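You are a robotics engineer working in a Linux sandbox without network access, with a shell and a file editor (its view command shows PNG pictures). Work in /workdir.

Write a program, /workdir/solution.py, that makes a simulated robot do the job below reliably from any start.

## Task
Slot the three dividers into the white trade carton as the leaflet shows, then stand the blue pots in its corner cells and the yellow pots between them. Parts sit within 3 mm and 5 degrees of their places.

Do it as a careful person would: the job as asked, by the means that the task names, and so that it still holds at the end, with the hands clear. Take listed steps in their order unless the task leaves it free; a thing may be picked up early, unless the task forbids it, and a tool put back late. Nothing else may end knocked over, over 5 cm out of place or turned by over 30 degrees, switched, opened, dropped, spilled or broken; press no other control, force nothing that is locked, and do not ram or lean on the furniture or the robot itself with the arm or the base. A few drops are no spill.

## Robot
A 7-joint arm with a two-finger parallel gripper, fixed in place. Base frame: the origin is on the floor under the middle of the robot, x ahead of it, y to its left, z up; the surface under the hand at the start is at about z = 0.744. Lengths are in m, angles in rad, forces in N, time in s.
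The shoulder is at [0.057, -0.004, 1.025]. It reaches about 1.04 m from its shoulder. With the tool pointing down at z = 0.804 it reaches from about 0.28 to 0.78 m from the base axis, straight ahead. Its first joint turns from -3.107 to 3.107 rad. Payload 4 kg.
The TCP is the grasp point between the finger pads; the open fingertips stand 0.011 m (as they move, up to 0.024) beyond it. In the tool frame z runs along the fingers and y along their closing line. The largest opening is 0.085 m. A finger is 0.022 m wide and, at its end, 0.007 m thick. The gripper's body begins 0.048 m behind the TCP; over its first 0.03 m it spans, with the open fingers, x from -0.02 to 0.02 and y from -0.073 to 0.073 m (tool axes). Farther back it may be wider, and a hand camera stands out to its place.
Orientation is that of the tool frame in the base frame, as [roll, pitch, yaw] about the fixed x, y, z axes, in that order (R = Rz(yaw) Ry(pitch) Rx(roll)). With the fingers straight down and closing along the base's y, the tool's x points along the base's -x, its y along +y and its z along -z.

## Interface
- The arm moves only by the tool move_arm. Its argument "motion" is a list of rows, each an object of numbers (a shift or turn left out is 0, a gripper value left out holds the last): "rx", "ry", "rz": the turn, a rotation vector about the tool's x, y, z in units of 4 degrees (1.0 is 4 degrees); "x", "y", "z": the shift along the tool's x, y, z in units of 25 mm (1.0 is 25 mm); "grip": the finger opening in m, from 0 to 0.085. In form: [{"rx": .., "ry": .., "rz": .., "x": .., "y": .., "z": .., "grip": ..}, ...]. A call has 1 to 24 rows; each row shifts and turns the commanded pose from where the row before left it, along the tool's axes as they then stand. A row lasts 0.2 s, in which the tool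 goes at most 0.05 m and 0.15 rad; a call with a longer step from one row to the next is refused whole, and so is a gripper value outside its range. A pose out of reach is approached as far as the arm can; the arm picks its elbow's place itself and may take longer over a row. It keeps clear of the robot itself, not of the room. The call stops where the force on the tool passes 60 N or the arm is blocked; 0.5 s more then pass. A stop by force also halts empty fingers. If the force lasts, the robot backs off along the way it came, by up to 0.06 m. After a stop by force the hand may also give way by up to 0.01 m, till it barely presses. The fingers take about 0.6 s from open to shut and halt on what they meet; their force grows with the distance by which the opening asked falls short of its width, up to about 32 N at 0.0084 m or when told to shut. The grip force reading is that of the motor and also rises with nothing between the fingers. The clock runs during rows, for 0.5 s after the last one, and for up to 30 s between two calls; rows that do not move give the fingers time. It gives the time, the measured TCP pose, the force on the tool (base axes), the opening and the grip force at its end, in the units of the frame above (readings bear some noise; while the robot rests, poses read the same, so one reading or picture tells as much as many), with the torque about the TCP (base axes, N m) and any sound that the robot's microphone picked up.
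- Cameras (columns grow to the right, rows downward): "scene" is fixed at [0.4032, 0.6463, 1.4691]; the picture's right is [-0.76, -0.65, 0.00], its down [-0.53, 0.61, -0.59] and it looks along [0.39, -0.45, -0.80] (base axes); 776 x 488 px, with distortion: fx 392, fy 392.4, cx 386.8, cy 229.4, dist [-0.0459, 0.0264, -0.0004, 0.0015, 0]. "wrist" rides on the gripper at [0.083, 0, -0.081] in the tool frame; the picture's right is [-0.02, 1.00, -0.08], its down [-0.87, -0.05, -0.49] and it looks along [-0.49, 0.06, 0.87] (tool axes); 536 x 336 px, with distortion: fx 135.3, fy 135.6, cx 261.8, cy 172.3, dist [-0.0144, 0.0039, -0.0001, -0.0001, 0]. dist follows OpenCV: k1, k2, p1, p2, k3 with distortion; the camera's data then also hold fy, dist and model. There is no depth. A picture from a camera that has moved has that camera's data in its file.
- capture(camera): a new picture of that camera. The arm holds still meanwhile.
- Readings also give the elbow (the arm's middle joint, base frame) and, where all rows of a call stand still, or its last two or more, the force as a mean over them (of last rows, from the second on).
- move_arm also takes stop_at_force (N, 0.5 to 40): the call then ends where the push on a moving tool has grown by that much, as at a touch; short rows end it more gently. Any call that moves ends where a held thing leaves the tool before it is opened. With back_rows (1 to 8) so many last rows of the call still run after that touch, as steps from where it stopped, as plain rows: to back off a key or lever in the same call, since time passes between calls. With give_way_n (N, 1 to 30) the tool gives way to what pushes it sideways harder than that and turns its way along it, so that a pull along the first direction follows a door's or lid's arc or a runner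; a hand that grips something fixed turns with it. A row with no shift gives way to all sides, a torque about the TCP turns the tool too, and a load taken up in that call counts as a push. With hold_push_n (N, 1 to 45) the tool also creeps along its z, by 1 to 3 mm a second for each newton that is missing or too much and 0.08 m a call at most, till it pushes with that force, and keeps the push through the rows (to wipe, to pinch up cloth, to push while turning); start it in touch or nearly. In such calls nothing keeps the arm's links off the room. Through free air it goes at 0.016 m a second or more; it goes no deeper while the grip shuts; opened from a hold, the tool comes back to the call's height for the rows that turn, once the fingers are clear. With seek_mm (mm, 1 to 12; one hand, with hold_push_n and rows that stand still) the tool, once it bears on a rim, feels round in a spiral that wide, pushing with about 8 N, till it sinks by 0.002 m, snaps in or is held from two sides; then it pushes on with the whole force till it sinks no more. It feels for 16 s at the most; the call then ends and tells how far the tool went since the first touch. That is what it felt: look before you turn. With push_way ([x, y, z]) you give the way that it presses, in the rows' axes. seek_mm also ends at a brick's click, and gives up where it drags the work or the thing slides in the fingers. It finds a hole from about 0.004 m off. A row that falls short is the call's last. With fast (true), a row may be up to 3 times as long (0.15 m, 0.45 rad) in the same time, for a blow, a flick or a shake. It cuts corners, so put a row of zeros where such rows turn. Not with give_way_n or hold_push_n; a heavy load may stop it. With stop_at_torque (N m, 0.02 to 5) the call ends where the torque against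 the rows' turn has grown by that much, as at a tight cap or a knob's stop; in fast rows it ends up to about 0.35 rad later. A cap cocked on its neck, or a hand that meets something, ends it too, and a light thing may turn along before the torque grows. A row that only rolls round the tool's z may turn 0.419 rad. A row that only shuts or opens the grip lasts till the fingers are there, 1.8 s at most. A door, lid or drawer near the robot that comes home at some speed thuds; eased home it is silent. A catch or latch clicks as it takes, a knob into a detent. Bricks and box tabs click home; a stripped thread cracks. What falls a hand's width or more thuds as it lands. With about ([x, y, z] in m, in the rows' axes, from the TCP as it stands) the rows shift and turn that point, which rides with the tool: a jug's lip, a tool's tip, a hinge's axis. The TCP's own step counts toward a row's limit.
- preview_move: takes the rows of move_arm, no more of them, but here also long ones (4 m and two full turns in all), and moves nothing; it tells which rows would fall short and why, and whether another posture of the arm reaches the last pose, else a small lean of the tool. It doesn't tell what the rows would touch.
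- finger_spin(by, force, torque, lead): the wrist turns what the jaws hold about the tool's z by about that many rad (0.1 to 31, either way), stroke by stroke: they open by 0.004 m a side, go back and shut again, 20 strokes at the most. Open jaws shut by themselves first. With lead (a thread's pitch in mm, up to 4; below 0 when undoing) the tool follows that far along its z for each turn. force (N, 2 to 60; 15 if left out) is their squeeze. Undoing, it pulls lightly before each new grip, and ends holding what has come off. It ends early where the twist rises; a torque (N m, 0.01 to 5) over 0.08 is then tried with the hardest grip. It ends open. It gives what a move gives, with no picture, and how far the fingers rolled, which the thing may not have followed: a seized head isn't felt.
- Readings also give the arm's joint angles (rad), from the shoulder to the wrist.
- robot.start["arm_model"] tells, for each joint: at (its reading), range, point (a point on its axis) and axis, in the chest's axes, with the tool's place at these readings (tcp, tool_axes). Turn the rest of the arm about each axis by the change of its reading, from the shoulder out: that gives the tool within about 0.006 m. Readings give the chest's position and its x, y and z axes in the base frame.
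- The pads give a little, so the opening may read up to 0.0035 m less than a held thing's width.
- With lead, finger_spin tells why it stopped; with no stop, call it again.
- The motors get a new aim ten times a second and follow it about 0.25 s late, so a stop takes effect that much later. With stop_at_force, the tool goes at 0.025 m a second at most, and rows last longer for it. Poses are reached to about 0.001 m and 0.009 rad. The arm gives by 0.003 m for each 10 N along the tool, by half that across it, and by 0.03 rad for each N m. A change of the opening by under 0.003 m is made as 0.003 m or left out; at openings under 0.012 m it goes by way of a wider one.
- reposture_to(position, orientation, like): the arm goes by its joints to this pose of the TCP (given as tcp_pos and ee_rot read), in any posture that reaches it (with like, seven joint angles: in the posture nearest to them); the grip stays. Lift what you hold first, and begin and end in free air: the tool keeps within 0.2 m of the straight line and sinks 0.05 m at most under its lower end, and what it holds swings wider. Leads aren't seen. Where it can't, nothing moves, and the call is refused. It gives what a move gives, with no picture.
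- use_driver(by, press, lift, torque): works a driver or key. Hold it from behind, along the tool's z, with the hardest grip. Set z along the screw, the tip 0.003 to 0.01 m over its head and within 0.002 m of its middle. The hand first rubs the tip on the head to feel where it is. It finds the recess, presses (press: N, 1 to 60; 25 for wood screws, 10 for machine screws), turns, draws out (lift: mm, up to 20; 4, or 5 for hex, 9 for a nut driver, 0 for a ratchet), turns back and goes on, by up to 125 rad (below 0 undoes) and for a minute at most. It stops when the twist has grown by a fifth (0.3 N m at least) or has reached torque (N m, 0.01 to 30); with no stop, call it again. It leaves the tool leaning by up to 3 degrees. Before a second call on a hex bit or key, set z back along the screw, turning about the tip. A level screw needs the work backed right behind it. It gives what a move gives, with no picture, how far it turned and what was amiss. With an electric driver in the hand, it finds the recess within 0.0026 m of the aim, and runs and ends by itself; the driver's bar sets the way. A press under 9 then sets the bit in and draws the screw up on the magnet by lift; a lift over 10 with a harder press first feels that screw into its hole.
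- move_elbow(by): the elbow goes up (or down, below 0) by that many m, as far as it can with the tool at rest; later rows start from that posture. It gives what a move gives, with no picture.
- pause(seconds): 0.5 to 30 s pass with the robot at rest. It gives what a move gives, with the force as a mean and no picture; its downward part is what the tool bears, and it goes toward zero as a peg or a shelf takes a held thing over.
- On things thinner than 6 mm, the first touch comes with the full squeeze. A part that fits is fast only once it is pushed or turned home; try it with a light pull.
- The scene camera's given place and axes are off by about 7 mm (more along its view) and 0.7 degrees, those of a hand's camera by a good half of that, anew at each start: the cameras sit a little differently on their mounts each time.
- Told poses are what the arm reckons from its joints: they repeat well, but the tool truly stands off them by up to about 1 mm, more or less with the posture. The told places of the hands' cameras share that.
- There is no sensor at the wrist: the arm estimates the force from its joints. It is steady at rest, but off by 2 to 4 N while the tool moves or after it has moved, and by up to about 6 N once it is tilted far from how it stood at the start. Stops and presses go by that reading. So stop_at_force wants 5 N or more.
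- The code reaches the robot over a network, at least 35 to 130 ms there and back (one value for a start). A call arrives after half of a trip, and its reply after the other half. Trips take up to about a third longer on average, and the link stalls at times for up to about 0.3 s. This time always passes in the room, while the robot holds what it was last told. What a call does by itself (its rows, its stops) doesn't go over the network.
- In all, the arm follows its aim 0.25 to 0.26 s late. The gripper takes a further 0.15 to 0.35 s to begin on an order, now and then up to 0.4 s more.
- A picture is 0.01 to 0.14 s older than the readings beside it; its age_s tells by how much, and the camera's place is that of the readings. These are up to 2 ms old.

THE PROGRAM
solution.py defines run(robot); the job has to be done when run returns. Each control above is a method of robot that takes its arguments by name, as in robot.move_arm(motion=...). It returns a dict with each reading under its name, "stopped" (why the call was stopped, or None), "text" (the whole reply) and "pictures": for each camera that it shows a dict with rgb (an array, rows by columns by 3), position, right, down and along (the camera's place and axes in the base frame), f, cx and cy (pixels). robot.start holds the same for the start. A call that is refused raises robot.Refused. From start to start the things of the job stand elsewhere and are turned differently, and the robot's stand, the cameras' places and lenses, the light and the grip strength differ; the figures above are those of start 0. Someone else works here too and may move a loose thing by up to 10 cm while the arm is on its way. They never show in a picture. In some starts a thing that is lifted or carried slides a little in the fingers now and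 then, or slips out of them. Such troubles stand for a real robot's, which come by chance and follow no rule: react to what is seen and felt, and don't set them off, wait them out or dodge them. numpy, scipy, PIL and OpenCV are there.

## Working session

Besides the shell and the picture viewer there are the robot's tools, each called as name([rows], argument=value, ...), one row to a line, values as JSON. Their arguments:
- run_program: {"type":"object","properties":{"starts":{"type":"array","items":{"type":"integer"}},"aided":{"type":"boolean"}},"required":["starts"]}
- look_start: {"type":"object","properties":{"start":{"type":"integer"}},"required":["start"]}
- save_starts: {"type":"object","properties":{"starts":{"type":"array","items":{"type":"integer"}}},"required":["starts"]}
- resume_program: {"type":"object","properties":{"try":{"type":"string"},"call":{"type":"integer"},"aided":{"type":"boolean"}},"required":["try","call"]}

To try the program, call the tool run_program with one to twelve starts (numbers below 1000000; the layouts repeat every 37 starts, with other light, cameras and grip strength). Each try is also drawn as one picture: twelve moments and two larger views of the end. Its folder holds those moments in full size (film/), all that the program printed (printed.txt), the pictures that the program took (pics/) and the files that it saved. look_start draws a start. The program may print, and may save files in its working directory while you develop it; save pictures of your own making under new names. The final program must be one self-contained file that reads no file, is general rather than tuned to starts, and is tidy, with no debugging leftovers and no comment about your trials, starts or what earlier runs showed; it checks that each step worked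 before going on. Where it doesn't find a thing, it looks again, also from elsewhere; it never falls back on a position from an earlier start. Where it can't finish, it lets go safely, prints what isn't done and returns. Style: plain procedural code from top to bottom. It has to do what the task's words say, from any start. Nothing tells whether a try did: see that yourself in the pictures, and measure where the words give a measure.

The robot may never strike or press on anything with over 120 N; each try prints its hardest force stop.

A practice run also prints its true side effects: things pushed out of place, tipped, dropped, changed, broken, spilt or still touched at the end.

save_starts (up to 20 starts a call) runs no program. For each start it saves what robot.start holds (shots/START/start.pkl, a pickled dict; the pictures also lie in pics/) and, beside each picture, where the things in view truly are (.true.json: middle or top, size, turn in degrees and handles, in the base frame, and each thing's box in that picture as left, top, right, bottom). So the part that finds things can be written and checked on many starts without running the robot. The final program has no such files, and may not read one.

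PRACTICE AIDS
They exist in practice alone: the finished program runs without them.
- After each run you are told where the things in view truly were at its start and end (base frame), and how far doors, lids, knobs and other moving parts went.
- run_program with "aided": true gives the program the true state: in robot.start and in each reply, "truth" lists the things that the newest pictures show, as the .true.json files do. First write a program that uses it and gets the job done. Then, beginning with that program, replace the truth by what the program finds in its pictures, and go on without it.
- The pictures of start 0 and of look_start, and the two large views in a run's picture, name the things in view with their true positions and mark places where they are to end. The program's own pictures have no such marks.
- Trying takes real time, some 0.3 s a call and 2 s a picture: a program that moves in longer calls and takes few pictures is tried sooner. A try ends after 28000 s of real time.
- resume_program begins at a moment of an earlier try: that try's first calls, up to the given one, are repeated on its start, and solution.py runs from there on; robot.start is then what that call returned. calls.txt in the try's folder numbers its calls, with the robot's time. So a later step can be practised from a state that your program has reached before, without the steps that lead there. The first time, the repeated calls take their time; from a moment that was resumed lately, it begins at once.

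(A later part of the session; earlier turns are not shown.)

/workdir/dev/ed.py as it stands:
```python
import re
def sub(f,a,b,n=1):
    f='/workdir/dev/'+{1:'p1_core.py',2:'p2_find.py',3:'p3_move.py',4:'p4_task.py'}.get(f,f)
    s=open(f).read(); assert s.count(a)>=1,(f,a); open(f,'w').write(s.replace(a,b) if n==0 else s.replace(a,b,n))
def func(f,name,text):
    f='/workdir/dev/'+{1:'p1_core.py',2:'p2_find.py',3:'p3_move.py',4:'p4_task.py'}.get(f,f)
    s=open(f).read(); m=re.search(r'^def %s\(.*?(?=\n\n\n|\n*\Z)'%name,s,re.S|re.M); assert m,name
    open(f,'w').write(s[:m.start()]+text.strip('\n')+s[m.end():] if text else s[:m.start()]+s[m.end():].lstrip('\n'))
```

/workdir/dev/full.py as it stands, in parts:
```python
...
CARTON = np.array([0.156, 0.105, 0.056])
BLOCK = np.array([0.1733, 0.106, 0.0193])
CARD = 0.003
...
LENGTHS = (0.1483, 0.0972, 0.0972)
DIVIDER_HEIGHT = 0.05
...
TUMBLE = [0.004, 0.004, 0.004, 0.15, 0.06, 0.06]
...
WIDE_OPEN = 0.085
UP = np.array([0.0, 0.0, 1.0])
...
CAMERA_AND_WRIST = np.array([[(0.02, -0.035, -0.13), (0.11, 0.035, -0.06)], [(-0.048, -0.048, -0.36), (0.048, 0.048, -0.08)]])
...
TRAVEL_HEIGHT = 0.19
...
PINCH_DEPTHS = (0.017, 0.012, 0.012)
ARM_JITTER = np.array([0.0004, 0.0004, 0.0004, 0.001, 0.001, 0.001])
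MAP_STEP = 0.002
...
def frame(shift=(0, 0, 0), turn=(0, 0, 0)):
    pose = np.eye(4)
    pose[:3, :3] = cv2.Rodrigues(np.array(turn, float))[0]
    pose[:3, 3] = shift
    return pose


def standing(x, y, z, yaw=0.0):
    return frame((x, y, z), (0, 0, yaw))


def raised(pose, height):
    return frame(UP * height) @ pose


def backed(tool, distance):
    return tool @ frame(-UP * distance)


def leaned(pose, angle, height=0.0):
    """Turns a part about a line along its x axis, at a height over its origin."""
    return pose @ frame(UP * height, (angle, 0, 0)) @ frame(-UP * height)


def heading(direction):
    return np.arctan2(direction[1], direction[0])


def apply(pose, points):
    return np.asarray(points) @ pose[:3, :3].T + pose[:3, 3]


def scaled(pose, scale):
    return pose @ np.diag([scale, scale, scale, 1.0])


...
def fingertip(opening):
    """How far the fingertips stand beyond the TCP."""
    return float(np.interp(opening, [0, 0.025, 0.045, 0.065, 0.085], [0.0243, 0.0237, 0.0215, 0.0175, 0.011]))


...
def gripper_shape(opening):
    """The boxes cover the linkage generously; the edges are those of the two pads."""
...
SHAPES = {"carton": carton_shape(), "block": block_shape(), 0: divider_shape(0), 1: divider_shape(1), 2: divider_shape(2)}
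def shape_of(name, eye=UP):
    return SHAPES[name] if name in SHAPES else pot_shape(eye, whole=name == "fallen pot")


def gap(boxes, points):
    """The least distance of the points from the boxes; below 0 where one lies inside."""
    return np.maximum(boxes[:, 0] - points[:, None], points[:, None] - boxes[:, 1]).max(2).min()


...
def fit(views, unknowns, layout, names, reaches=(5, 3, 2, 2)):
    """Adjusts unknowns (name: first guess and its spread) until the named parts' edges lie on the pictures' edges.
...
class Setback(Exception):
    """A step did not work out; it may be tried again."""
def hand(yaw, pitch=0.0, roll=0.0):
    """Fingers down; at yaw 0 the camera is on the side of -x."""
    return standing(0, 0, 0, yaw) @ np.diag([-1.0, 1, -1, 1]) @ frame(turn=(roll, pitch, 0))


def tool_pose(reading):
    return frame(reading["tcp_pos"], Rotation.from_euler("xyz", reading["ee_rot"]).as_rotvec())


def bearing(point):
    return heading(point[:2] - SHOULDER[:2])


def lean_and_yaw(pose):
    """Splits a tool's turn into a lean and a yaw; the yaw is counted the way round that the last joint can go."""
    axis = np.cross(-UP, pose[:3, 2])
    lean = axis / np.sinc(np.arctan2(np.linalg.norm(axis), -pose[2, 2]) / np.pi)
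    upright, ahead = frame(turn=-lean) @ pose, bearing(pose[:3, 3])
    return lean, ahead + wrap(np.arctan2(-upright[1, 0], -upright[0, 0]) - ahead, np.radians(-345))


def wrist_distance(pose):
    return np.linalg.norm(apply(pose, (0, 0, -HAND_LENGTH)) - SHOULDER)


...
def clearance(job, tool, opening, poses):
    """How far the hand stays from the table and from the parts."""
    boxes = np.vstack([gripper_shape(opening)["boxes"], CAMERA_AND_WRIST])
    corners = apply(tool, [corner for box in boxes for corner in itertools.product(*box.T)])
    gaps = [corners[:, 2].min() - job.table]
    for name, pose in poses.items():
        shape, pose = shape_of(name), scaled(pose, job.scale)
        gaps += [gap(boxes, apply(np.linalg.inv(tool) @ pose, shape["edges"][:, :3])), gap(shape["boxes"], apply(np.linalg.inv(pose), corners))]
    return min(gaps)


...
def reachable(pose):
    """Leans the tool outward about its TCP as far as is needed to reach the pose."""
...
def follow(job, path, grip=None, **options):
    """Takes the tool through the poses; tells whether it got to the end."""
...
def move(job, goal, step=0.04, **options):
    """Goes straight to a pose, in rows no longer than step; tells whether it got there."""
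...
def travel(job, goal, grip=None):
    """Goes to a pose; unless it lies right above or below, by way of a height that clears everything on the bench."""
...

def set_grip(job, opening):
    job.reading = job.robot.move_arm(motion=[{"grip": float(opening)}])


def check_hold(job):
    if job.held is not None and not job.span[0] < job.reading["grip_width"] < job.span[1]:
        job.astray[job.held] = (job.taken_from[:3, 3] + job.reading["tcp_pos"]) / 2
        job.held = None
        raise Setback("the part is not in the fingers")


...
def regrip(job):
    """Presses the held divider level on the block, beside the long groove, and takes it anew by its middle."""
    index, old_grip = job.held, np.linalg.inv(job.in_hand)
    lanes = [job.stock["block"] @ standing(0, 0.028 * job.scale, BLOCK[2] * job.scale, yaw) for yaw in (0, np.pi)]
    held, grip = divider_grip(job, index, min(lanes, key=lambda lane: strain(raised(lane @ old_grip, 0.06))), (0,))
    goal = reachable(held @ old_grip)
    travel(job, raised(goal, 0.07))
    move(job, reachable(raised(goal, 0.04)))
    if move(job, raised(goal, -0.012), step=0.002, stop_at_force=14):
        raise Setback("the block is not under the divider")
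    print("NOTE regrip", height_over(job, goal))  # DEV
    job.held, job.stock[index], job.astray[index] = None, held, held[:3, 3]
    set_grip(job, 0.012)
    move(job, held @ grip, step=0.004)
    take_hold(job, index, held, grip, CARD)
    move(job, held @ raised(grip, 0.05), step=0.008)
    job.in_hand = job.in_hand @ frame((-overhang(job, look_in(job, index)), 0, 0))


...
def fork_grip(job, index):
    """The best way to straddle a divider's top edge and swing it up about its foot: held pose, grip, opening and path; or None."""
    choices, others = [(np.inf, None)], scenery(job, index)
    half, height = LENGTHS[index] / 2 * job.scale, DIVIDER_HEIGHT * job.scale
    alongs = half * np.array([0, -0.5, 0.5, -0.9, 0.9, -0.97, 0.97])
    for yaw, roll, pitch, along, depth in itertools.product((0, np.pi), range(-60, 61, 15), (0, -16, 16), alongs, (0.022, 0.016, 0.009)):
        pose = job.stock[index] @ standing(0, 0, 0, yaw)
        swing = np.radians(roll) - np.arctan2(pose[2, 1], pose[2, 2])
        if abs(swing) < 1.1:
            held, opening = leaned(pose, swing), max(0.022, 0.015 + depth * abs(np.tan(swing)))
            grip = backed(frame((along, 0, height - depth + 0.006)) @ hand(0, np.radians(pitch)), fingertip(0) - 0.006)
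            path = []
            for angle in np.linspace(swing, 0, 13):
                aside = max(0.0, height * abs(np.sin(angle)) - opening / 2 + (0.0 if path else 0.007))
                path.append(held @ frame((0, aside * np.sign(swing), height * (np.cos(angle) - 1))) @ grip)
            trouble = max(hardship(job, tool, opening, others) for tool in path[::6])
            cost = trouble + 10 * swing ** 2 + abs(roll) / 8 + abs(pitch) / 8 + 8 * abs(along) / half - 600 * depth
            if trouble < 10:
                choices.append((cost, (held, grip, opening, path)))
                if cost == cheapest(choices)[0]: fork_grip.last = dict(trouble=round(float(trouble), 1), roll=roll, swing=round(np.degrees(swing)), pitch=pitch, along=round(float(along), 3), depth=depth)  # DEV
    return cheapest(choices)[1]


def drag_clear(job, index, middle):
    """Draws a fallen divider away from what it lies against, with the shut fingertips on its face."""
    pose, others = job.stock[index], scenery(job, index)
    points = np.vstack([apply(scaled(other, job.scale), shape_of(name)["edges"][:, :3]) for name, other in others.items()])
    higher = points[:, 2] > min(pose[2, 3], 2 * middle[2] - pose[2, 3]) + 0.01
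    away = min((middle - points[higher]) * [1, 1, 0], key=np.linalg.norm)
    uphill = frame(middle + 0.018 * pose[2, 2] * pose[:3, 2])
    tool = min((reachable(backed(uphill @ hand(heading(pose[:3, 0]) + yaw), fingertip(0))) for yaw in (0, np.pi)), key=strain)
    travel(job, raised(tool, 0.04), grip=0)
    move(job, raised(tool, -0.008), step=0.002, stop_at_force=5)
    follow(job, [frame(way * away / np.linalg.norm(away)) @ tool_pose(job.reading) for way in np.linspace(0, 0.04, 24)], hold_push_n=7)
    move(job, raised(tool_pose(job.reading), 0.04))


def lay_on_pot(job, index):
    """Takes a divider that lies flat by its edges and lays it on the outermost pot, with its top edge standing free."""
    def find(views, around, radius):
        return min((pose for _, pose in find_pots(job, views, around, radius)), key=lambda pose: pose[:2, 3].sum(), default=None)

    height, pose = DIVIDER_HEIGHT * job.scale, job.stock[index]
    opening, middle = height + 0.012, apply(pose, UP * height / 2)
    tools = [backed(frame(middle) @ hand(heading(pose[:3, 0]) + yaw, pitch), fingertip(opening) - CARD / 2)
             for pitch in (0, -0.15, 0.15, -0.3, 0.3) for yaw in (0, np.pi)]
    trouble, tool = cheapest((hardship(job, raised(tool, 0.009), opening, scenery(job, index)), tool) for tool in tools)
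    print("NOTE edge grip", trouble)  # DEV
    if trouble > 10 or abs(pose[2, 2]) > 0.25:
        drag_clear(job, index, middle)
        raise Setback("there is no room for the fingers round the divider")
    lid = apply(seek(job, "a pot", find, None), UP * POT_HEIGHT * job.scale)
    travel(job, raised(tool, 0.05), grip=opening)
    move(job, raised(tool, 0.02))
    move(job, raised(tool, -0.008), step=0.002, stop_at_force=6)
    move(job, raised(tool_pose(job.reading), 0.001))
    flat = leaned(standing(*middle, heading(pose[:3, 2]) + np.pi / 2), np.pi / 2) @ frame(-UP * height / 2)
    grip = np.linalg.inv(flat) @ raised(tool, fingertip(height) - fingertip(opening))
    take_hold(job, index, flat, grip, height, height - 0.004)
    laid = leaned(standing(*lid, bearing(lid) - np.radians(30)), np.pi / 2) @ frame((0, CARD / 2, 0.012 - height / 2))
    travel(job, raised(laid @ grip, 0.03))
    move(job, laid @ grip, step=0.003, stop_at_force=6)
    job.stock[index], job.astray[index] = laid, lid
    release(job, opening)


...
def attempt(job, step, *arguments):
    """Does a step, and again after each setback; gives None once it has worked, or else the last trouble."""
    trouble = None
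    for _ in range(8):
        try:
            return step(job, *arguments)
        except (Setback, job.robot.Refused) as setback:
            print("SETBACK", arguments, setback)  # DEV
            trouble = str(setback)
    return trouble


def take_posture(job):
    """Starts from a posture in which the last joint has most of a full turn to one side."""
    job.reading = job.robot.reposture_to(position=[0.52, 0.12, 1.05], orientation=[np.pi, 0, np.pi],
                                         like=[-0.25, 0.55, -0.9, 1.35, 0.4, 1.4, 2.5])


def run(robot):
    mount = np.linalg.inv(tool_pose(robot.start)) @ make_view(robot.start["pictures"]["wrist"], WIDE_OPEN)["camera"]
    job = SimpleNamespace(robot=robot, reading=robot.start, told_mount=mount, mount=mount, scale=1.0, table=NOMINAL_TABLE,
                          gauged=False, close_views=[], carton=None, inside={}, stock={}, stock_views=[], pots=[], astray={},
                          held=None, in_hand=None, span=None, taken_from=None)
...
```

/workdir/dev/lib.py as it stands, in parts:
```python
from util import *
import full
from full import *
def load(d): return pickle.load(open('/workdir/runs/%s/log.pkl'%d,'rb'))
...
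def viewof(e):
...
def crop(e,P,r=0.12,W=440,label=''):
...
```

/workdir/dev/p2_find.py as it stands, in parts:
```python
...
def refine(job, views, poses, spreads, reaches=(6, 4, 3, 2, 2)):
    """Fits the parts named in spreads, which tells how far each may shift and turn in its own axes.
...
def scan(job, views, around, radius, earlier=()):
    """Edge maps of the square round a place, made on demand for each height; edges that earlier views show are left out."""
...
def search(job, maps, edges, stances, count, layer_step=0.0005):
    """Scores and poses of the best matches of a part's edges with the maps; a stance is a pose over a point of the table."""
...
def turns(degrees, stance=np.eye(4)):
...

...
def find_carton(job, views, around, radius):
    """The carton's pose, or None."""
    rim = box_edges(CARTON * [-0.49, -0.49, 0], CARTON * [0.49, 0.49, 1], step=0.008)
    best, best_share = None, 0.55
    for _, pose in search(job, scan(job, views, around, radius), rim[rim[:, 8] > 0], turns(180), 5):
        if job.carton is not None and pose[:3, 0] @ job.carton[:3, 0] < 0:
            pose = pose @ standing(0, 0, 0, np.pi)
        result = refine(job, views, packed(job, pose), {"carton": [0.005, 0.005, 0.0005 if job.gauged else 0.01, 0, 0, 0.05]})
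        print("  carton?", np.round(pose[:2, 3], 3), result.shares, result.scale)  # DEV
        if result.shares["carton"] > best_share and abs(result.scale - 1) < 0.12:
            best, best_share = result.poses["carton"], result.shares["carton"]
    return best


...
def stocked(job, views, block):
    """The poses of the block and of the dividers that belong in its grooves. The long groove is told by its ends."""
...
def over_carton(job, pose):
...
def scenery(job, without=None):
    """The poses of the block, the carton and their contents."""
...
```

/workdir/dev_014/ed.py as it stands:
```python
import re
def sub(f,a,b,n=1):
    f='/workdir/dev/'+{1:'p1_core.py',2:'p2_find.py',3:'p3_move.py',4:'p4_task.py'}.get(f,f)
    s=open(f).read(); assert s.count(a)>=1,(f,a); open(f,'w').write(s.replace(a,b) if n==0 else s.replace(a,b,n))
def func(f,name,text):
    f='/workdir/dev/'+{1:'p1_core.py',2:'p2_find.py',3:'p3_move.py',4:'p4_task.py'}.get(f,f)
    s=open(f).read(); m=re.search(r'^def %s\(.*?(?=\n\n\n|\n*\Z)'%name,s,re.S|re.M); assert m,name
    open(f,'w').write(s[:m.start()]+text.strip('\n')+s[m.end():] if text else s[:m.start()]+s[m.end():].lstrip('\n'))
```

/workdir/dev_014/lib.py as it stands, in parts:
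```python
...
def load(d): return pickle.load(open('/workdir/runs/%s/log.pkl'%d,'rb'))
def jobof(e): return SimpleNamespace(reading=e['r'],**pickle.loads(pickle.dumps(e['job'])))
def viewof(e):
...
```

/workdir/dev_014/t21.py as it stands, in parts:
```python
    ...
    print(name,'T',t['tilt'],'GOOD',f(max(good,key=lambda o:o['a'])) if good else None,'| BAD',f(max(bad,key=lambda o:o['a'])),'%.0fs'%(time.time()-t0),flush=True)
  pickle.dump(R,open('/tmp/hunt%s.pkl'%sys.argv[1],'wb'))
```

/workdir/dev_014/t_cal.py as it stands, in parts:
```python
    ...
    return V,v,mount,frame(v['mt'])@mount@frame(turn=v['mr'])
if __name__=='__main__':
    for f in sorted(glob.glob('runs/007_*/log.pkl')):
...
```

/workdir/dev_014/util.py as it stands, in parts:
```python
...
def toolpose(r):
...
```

View /workdir/dev/c.png

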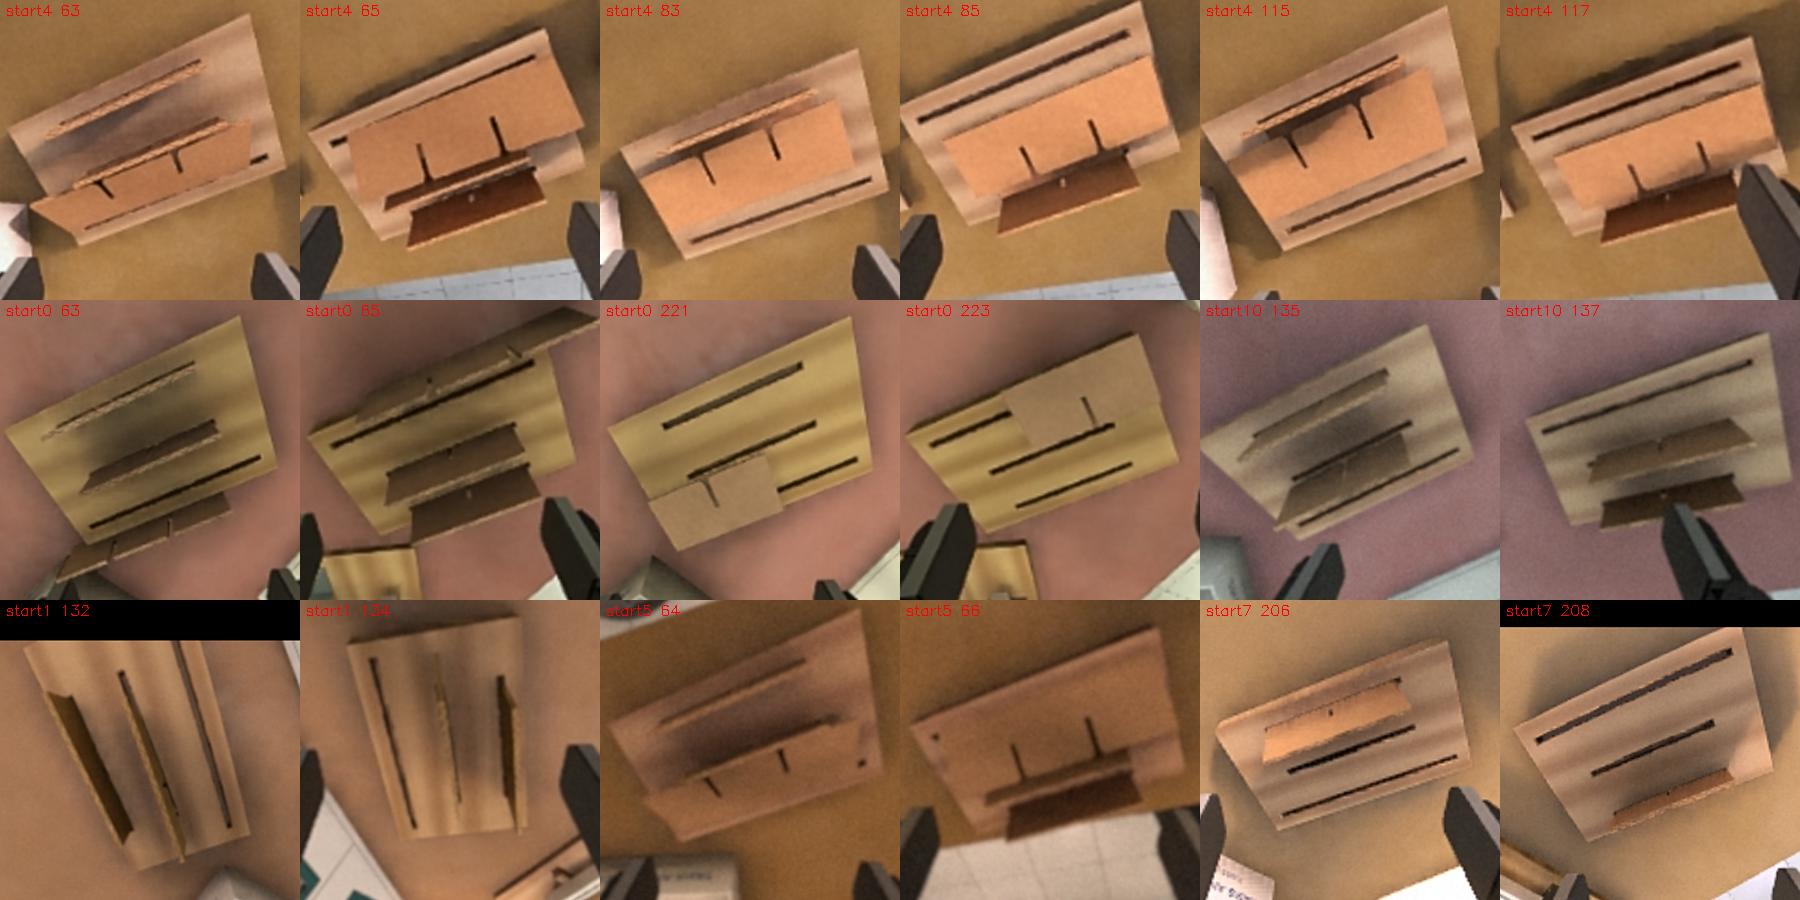

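```bash
cd /workdir; python - <<'E'
import sys; sys.path.insert(0,'dev')
from lib import *
M=pickle.load(open('runs/016_start5/moves.pkl','rb'));last=np.zeros(7)
for m in M:
    if 'tcp_pos' not in m or m['n']>125: continue
    q=np.array(m['joint angles']);P=toolpose(m)
    if abs(q-last)[2]>0.12: print(m['n'],m['tag'][-40:],q,'twist %d'%np.degrees(lean_and_yaw(P)[1]-bearing(P[:3,3])),'wd %.2f'%wrist_distance(P))
    last=q
for d in sorted(glob.glob('runs/01[2456]_*/moves.pkl')):
    Q=np.array([m['joint angles'] for m in pickle.load(open(d,'rb')) if 'tcp_pos' in m])
    if abs(Q[8:,2]).max()>1.1: print(d,Q[8:].min(0),Q[8:].max(0))
L=load('016_start5')
import pickle
s=pickle.load(open(sorted(glob.glob('shots/*/start.pkl'))[0],'rb'));print([j['range'] for j in s['arm_model']['joints']] if 'joints' in s['arm_model'] else s['arm_model'])
E
```

```text
1 attempt/take_posture [-0.25  0.54 -0.88  1.31  0.41  1.48  2.55] twist -14 wd 0.58
3 tempt/gauge/seek/survey/move_freely/move [-0.53  0.45 -0.75  1.45  0.46  1.17  2.47] twist -17 wd 0.55
9 empt/gauge/seek/look_at/move_freely/move [ 0.12  1.01 -0.55  0.61  0.53  1.72  2.09] twist -48 wd 0.70
11 empt/gauge/seek/look_at/move_freely/move [ 0.01  0.69 -0.33  1.24  0.22  1.24  0.59] twist -137 wd 0.60
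13 attempt/gauge/look_at/move_freely/move [ 0.18  0.67 -0.11  1.38  0.07  1.09 -0.24] twist -190 wd 0.57
15 attempt/gauge/look_at/move_freely/move [-0.28  0.58 -0.46  1.69  0.07  0.7   0.71] twist -140 wd 0.49
19 attempt/gauge/look_at/move_freely/move [-0.49  0.88 -0.93  1.36  0.46  0.97  2.31] twist -34 wd 0.57
21 attempt/gauge/look_at/move_freely/move [ 0.31  1.21 -0.55  0.33  0.78  1.88  2.42] twist -31 wd 0.72
23 attempt/gauge/look_at/move_freely/move [-0.05  0.92 -0.81  0.85  0.61  1.57  2.51] twist -19 wd 0.67
32 find_stock/seek/look_at/move_freely/move [ 0.27  0.83 -0.72  1.09  0.56  1.52  1.91] twist -49 wd 0.63
34 find_stock/seek/look_at/move_freely/move [ 0.23  0.56 -0.44  1.54  0.26  1.1   0.53] twist -137 wd 0.53
36 /find_stock/look_across/move_freely/move [ 0.06  0.81 -0.89  1.52  0.68  1.13  2.18] twist -24 wd 0.53
38 /find_stock/look_across/move_freely/move [ 0.51  0.64 -0.07  1.53  0.06  0.97 -0.47] twist -204 wd 0.53
41 der/take_divider/travel/move_freely/move [ 0.27  0.7  -0.46  1.31  0.31  1.2   0.94] twist -112 wd 0.58
55 cate_stray/locate_stray/move_freely/move [ 0.28  0.82 -0.69  1.1   0.55  1.51  1.92] twist -49 wd 0.63
57 cate_stray/locate_stray/move_freely/move [ 0.26  0.55 -0.38  1.54  0.22  1.1   0.56] twist -137 wd 0.53
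59 cate_stray/locate_stray/move_freely/move [ 0.07  0.8  -0.86  1.52  0.65  1.11  2.2 ] twist -24 wd 0.53
61 cate_stray/locate_stray/move_freely/move [ 0.53  0.63 -0.03  1.54  0.04  0.97 -0.46] twist -204 wd 0.53
63 ocate_stray/look_across/move_freely/move [ 0.1   0.8  -0.75  1.46  0.57  1.11  1.94] twist -44 wd 0.55
65 ocate_stray/look_across/move_freely/move [ 0.56  0.67  0.07  1.47 -0.04  1.01 -0.74] twist -224 wd 0.55
68 /recover_divider/travel/move_freely/move [ 0.51  0.26 -0.09  2.16  0.82  0.36  0.38] twist -107 wd 0.36
69 /recover_divider/travel/move_freely/move [ 1.17  0.59  0.82  2.29  1.21 -0.21 -0.11] twist -107 wd 0.32
74 stray/locate_stray/rise/move_freely/move [ 1.37  0.55  1.2   2.08  2.19 -0.45 -1.03] twist -105 wd 0.39
75 cate_stray/locate_stray/move_freely/move [ 0.98  0.84  0.89  1.12  2.64 -1.52 -0.53] twist -49 wd 0.63
77 cate_stray/locate_stray/move_freely/move [ 1.2   0.8   1.28  1.58  2.35 -1.35 -1.72] twist -137 wd 0.53
79 cate_stray/locate_stray/move_freely/move [ 0.98  0.71  0.72  1.56  2.63 -1.06 -0.01] twist -24 wd 0.53
81 cate_stray/locate_stray/move_freely/move [ 1.23  1.03  1.4   1.56  2.13 -1.43 -2.78] twist -204 wd 0.53
83 ocate_stray/look_across/move_freely/move [ 0.95  0.78  0.78  1.46  2.57 -1.13 -0.24] twist -39 wd 0.56
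85 ocate_stray/look_across/move_freely/move [ 1.16  1.1   1.45  1.46  2.05 -1.51 -3.06] twist -219 wd 0.56
87 /drag_clear/travel/rise/move_freely/move [ 1.16  1.1   1.6   1.4   2.03 -1.68 -3.05] twist -219 wd 0.57
88 n_pot/drag_clear/travel/move_freely/move [ 1.13  0.91  1.29  1.4   2.27 -1.46 -1.25] twist -108 wd 0.57
94 cate_stray/locate_stray/move_freely/move [ 1.04  0.89  1.06  1.13  2.52 -1.56 -0.44] twist -48 wd 0.63
96 cate_stray/locate_stray/move_freely/move [ 1.24  0.9   1.44  1.58  2.24 -1.46 -1.64] twist -137 wd 0.53
98 cate_stray/locate_stray/move_freely/move [ 1.08  0.78  0.94  1.56  2.47 -1.15  0.12] twist -24 wd 0.53
100 cate_stray/locate_stray/move_freely/move [ 1.25  1.11  1.53  1.57  2.03 -1.52 -2.72] twist -204 wd 0.53
102 ocate_stray/look_across/move_freely/move [ 0.98  0.92  1.    1.34  2.37 -1.29 -0.2 ] twist -42 wd 0.59
104 ocate_stray/look_across/move_freely/move [ 1.08  1.37  1.82  1.34  1.72 -1.85 -3.06] twist -221 wd 0.59
106 ver_divider/travel/rise/move_freely/move [ 1.02  1.39  2.03  1.27  1.62 -2.06 -3.06] twist -220 wd 0.60
107 /recover_divider/travel/move_freely/move [ 1.11  1.1   1.55  1.32  2.04 -1.67 -1.22] twist -111 wd 0.59
116 cate_stray/locate_stray/move_freely/move [ 1.24  1.11  1.73  1.57  2.04 -1.7  -1.49] twist -137 wd 0.53
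118 cate_stray/locate_stray/move_freely/move [ 1.22  0.99  1.34  1.57  2.16 -1.38  0.35] twist -24 wd 0.53
120 cate_stray/locate_stray/move_freely/move [ 1.25  1.28  1.75  1.57  1.87 -1.73 -2.66] twist -205 wd 0.53
122 ocate_stray/look_across/move_freely/move [ 1.05  1.11  1.39  1.31  2.05 -1.53 -0.14] twist -47 wd 0.59
124 ocate_stray/look_across/move_freely/move [ 1.04  1.42  1.9   1.3   1.64 -1.92 -3.06] twist -219 wd 0.59
runs/012_start23/moves.pkl [-0.81  0.42 -1.49  0.32  0.12  0.7  -1.02] [ 0.8   1.23 -0.18  1.66  0.97  1.84  2.6 ]
runs/012_start8/moves.pkl [-0.64  0.43 -1.11  0.35  0.03  0.62 -0.8 ] [ 0.85  1.14 -0.23  1.89  0.87  1.84  2.48]
runs/014_start20/moves.pkl [-0.57  0.17 -1.12  0.71 -0.18  0.58 -0.51] [0.89 1.07 0.26 2.04 0.76 1.75 2.75]
runs/014_start30/moves.pkl [-0.77  0.49 -1.4   0.29  0.17  0.76 -0.22] [ 0.54  1.23 -0.39  1.57  1.03  1.87  2.69]
runs/014_start31/moves.pkl [-0.76  0.5  -1.39  0.25  0.27  0.85 -0.86] [ 0.66  1.35 -0.41  1.45  1.    1.85  2.67]
runs/014_start35/moves.pkl [-0.69  0.41 -1.16  0.29  0.08  0.78 -0.57] [ 0.57  1.26 -0.11  1.53  0.84  1.85  2.65]
runs/015_start7/moves.pkl [-1.69  0.35 -1.23  0.31 -1.29  0.59 -2.18] [0.91 1.41 1.38 1.68 0.75 1.86 3.06]
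runs/015_start8/moves.pkl [-1.62  0.4  -1.35  0.34 -0.32  0.46 -2.11] [1.04 1.24 0.34 2.01 0.77 1.84 3.05]
runs/016_start0/moves.pkl [-1.84  0.35 -1.5   0.32 -0.69  0.56 -1.35] [0.84 1.51 0.8  1.93 0.73 1.98 3.06]
runs/016_start10/moves.pkl [-1.1   0.49 -1.94  0.22  0.34  0.73 -2.52] [ 0.87  1.9  -0.42  1.6   1.2   1.86  2.69]
runs/016_start5/moves.pkl [-0.6   0.26 -1.    0.33 -0.04 -2.06 -3.07] [1.37 1.43 2.04 2.29 2.64 1.88 2.57]
{'at': [-0.66898, 0.66968, -1.20375, 1.39015, 0.61977, 1.49261, 2.63929], 'range': [[-3.05433, 3.05433], [-2.19911, 2.19911], [-3.05433, 3.05433], [0.03491, 2.53073], [-3.05433, 3.05433], [-2.04204, 2.04204], [-3.05433, 3.05433]], 'point': [[0.06, 0.0, -0.1284], [0.0567, -0.0042, 0.0], [0.1552, -0.0902, 0.1649], [0.2554, -0.1665, 0.3336], [0.4353, -0.0619, 0.321], [0.5278, -0.0109, 0.3127], [0.5277, -0.0107, 0.1452]], 'axis': [[0.0, 0.0, 1.0], [0.6202, 0.7845, 0.0], [-0.487, 0.385, -0.784], [-0.3516, 0.7353, 0.5794], [-0.8741, -0.4795, 0.0782], [-0.481, 0.8767, 0.0004], [0.0003, -0.0003, 1.0]], 'slides': [False, False, False, False, False, False, False], 'tcp': [0.5276, -0.0107, 0.0032], 'tool_axes': [[-1.0, 0.0006, 0.0003], [0.0006, 1.0, 0.0003], [-0.0003, 0.0003, -1.0]]}
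```

```bash
cd /workdir; cat > dev/t25.py <<'E'
from lib import *
def cases(runs=('015','016')):
  for d in sorted(sum([glob.glob('runs/%s_*/log.pkl'%r) for r in runs],[])):
    L=load(d[5:-8]);last=None
    for i,e in enumerate(L):
        if e['tag'].endswith('find_stock/look_across'): base=[viewof(x) for x in L[i-3:i+1]];old=[t for t in e['truth'] if t['name'].endswith('divider')]
        if e['tag'].endswith('locate_stray') and i+2<len(L) and L[i+2]['tag'].endswith('look_across') and L[i+1]['tag'].endswith('look_across'):
            job=jobof(L[i+1]);job.stock_views=base;index=len(job.inside)
            T=[t for t in e['truth'] if t['name']==('short' if index else 'long')+' divider' and not over_carton(job,frame(t['centre']))]
            if index==1: T.sort(key=lambda t:-np.linalg.norm(t['centre']-apply(job.stock[2],UP*.025)))
            if not T: continue
            t=T[0]
            if last is not None and np.linalg.norm(np.subtract(t['centre'],last))<0.008: continue
            last=t['centre']
            yield '%s:%d'%(d[5:-8].replace('start',''),L[i+2]['n']),job,index,[viewof(x) for x in L[i-3:i+3]],t
  import t21
  for name,job,index,before,views,t in t21.cases():
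    if index and name.split(':')[0] not in('12',): continue
    job.stock=stocked(job,before[2:],job.block);job.stock_views=before;job.astray={index:job.block[:3,3]};job.inside={}
    if index==0: yield '014_'+name,job,index,views,t
def features(job,views,index,guess,t,reaches=(4,3,3,2,2)):
    r=refine(job,views[:4],{**scenery(job),index:guess},{index:TUMBLE},reaches);ta=np.array(fit.tally[index]);now=fit.last
    b=refine(job,job.stock_views,r.poses,{index:[0]*6},(2,));tb=np.array(fit.tally[index])
    p=r.poses[index];P=apply(scaled(p,job.scale),SHAPES[index]['edges'][:,:3])
    return dict(p=p,s=r.shares[index],sb=b.shares[index],ta=ta,tb=tb,low=P[:,2].min()-job.table,pen=gap(SHAPES['block']['boxes'],apply(np.linalg.inv(scaled(job.stock['block'],job.scale)),P)),
      err=np.linalg.norm(apply(p,UP*.025*job.scale)-t['centre'])*1000,dt=np.degrees(np.arccos(abs(p[2,2])))-min(t['tilt'],180-t['tilt']))
if __name__=='__main__':
  R={}
  for n,(name,job,index,views,t) in enumerate(cases()):
    if n%2!=int(sys.argv[1]): continue
    outline = SHAPES[index]["edges"];outline = outline[(outline[:, 1] > 0) & (outline[:, 4] == 0)][::2]
    maps, G = scan(job, views[:4], job.astray[index], 0.15, job.stock_views), []
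    for lean, floor in itertools.product(np.radians(range(0, 121, 15)), (0, BLOCK[2], CARTON[2])):
        stances = [leaned(frame(turn=(0, pitch, 0)), lean) @ frame(-UP * DIVIDER_HEIGHT / 2) for pitch in (0, -0.12, 0.12)]
        lift = floor + CARD / 2 + DIVIDER_HEIGHT / 2 * abs(np.cos(lean))
        G += [(*g,round(np.degrees(lean)),floor) for g in search(job, maps, outline, sum((turns(360, raised(stance, lift)) for stance in stances), []), 2, 0.004)]
    G=[(99,job.stock[index],0,0)]+sorted(G,key=lambda g:-g[0])
    R[name]=t,[dict(rank=k,sc=g[0],lean=g[2],floor=g[3],**features(job,views,index,g[1],t)) for k,g in enumerate(G) if k<17 or g[2]==0 and g[3]<0.03]
  pickle.dump(R,open('/tmp/hunt%s.pkl'%sys.argv[1],'wb'))
E
(OMP_NUM_THREADS=1 python dev/t25.py 0 > /tmp/h0.txt 2>&1 &) ; time OMP_NUM_THREADS=1 python dev/t25.py 1 > /tmp/h1.txt 2>&1; cat /tmp/h0.txt /tmp/h1.txt
```

```text
Still running in the background as job /tmp/bash_jobs.1000/4566393b29a4 (pid 13424).
```

```bash
cd /workdir/dev; python - <<'E'
from ed import *
func(4,'drag_clear','''
def drag_clear(job, index, middle):
    """Draws a fallen divider away from what it lies against: by its upper edge if it lies aslant, else by its face."""
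    pose, others = job.stock[index], scenery(job, index)
    points = np.vstack([apply(scaled(other, job.scale), shape_of(name)["edges"][:, :3]) for name, other in others.items()])
    lower, upper = sorted((pose[:3, 3], 2 * middle - pose[:3, 3]), key=lambda edge: edge[2])
    away = min((middle - points[points[:, 2] > lower[2] + 0.01]) * [1, 1, 0], key=np.linalg.norm)
    aslant = upper[2] - lower[2] > 0.012
    way = standing(0, 0, 0, heading(lower - upper if aslant else away))[:3, 0]
    spot = frame(upper - 0.013 * way if aslant else middle)
    tool = min((reachable(backed(spot @ hand(heading(pose[:3, 0]) + yaw), fingertip(0))) for yaw in (0, np.pi)), key=strain)
    travel(job, raised(tool, 0.03), grip=0)
    move(job, raised(tool, -0.012), step=0.002, stop_at_force=5)
    start = raised(tool_pose(job.reading), 0.0015)
    path = [reachable(frame(way * distance) @ start) for distance in np.linspace(0, 0.03, 20)]
    follow(job, path, **({"stop_at_force": 8} if aslant else {"hold_push_n": 7}))
    move(job, raised(tool_pose(job.reading), 0.04))
''')
sub(4,'''    tools = [backed(frame(middle) @ hand(heading(pose[:3, 0]) + yaw, pitch), fingertip(opening) - CARD / 2)
             for pitch in (0, -0.15, 0.15, -0.3, 0.3) for yaw in (0, np.pi)]
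''','''    flat = leaned(standing(*middle, heading(pose[:3, 2]) + np.pi / 2), np.pi / 2) @ frame(-UP * height / 2)
    tools = [backed(frame(apply(flat, (along, -CARD / 2, height / 2))) @ hand(heading(flat[:3, 0]) + yaw, pitch), fingertip(opening))
             for along in GRIP_PLACES * LENGTHS[index] * job.scale for pitch in (0, -0.15, 0.15, -0.3, 0.3) for yaw in (0, np.pi)]
''')
sub(4,'''    flat = leaned(standing(*middle, heading(pose[:3, 2]) + np.pi / 2), np.pi / 2) @ frame(-UP * height / 2)
    grip = np''','''    grip = np''')
sub(4,'''    half, height = LENGTHS[index] / 2 * job.scale, DIVIDER_HEIGHT * job.scale
    alongs = half * np.array([0, -0.5, 0.5, -0.9, 0.9, -0.97, 0.97])
''','''    alongs, height = GRIP_PLACES * LENGTHS[index] * job.scale, DIVIDER_HEIGHT * job.scale
''')
sub(4,"8 * abs(along) / half","8 * abs(along) / alongs[-1]")
sub(4,"if abs(swing) < 1.1:","if abs(swing) < (1.1 if depth > 0.01 else 0.3):")
sub(1,"ARM_JITTER =","GRIP_PLACES = np.array([0, -0.25, 0.25, -0.45, 0.45, -0.485, 0.485])\nHOME = [0.52, 0.12, 1.05]\nARM_JITTER =")
sub(4,"move(job, raised(goal, -0.012), step=0.002, stop_at_force=14)","move(job, raised(goal, -0.016), step=0.0025, stop_at_force=13)")
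sub(3,'''    """How far the hand stays from the table and from the parts."""
    boxes = np.vstack([gripper_shape(opening)["boxes"], CAMERA_AND_WRIST])''','''    """How far the hand, with the space between its fingers, stays from the table and from the parts."""
    between = [(-0.011, -opening / 2, -0.05), (0.011, opening / 2, fingertip(opening))]
    boxes = np.vstack([gripper_shape(opening)["boxes"], CAMERA_AND_WRIST, [between]])''')
sub(3,'''        job.held = None
        raise Setback("the part is not in the fingers")''','''        job.held = None
        set_grip(job, min(job.reading["grip_width"] + 0.014, WIDE_OPEN))
        raise Setback("the part is not in the fingers")''')
func(4,'take_posture','')
sub(3,'''def set_grip(job''','''def take_posture(job):
    """Goes high over the bench and takes a posture in which the last joint has most of a full turn to one side."""
    here = tool_pose(job.reading)
    move(job, reachable(raised(here, max(0.0, job.table + TRAVEL_HEIGHT - here[2, 3]))), step=0.02)
    move(job, frame(HOME) @ hand(lean_and_yaw(here)[1]))
    job.reading = job.robot.reposture_to(position=HOME, orientation=[np.pi, 0, np.pi], like=[-0.25, 0.55, -0.9, 1.35, 0.4, 1.4, 2.5])
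    check_hold(job)


def set_grip(job''')
sub(4,'''    for _ in range(8):
        try:
            return step(job, *arguments)''','''    for _ in range(9):
        try:
            if trouble:
                take_posture(job)
            return step(job, *arguments)''')
sub(4,'''step=0.008)
    regrip(job)''','''step=0.008)
    take_posture(job)
    regrip(job)''')
E
```

```text
(no output)
```

```bash
cd /workdir; cat /tmp/h0.txt /tmp/h1.txt | tail -20; ls -la /tmp/hunt*.pkl; cat dev/t25.py; wc -l dev/p*.py
```

```text
-rw-r--r-- 1 agent agent 303167 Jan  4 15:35 /tmp/hunt0.pkl
-rw-r--r-- 1 agent agent 299427 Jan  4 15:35 /tmp/hunt1.pkl
from lib import *
def cases(runs=('015','016')):
  for d in sorted(sum([glob.glob('runs/%s_*/log.pkl'%r) for r in runs],[])):
    L=load(d[5:-8]);last=None
    for i,e in enumerate(L):
        if e['tag'].endswith('find_stock/look_across'): base=[viewof(x) for x in L[i-3:i+1]];old=[t for t in e['truth'] if t['name'].endswith('divider')]
        if e['tag'].endswith('locate_stray') and i+2<len(L) and L[i+2]['tag'].endswith('look_across') and L[i+1]['tag'].endswith('look_across'):
            job=jobof(L[i+1]);job.stock_views=base;index=len(job.inside)
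            T=[t for t in e['truth'] if t['name']==('short' if index else 'long')+' divider' and not over_carton(job,frame(t['centre']))]
            if index==1: T.sort(key=lambda t:-np.linalg.norm(t['centre']-apply(job.stock[2],UP*.025)))
            if not T: continue
            t=T[0]
            if last is not None and np.linalg.norm(np.subtract(t['centre'],last))<0.008: continue
            last=t['centre']
            yield '%s:%d'%(d[5:-8].replace('start',''),L[i+2]['n']),job,index,[viewof(x) for x in L[i-3:i+3]],t
  import t21
  for name,job,index,before,views,t in t21.cases():
    if index and name.split(':')[0] not in('12',): continue
    job.stock=stocked(job,before[2:],job.block);job.stock_views=before;job.astray={index:job.block[:3,3]};job.inside={}
    if index==0: yield '014_'+name,job,index,views,t
def features(job,views,index,guess,t,reaches=(4,3,3,2,2)):
    r=refine(job,views[:4],{**scenery(job),index:guess},{index:TUMBLE},reaches);ta=np.array(fit.tally[index]);now=fit.last
    b=refine(job,job.stock_views,r.poses,{index:[0]*6},(2,));tb=np.array(fit.tally[index])
    p=r.poses[index];P=apply(scaled(p,job.scale),SHAPES[index]['edges'][:,:3])
    return dict(p=p,s=r.shares[index],sb=b.shares[index],ta=ta,tb=tb,low=P[:,2].min()-job.table,pen=gap(SHAPES['block']['boxes'],apply(np.linalg.inv(scaled(job.stock['block'],job.scale)),P)),
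      err=np.linalg.norm(apply(p,UP*.025*job.scale)-t['centre'])*1000,dt=np.degrees(np.arccos(abs(p[2,2])))-min(t['tilt'],180-t['tilt']))
if __name__=='__main__':
  R={}
  for n,(name,job,index,views,t) in enumerate(cases()):
    if n%2!=int(sys.argv[1]): continue
    outline = SHAPES[index]["edges"];outline = outline[(outline[:, 1] > 0) & (outline[:, 4] == 0)][::2]
    maps, G = scan(job, views[:4], job.astray[index], 0.15, job.stock_views), []
    for lean, floor in itertools.product(np.radians(range(0, 121, 15)), (0, BLOCK[2], CARTON[2])):
        stances = [leaned(frame(turn=(0, pitch, 0)), lean) @ frame(-UP * DIVIDER_HEIGHT / 2) for pitch in (0, -0.12, 0.12)]
        lift = floor + CARD / 2 + DIVIDER_HEIGHT / 2 * abs(np.cos(lean))
        G += [(*g,round(np.degrees(lean)),floor) for g in search(job, maps, outline, sum((turns(360, raised(stance, lift)) for stance in stances), []), 2, 0.004)]
    G=[(99,job.stock[index],0,0)]+sorted(G,key=lambda g:-g[0])
    R[name]=t,[dict(rank=k,sc=g[0],lean=g[2],floor=g[3],**features(job,views,index,g[1],t)) for k,g in enumerate(G) if k<17 or g[2]==0 and g[3]<0.03]
  pickle.dump(R,open('/tmp/hunt%s.pkl'%sys.argv[1],'wb'))
  371 dev/p1_core.py
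  226 dev/p2_find.py
  229 dev/p3_move.py
  461 dev/p4_task.py
 1287 total
```

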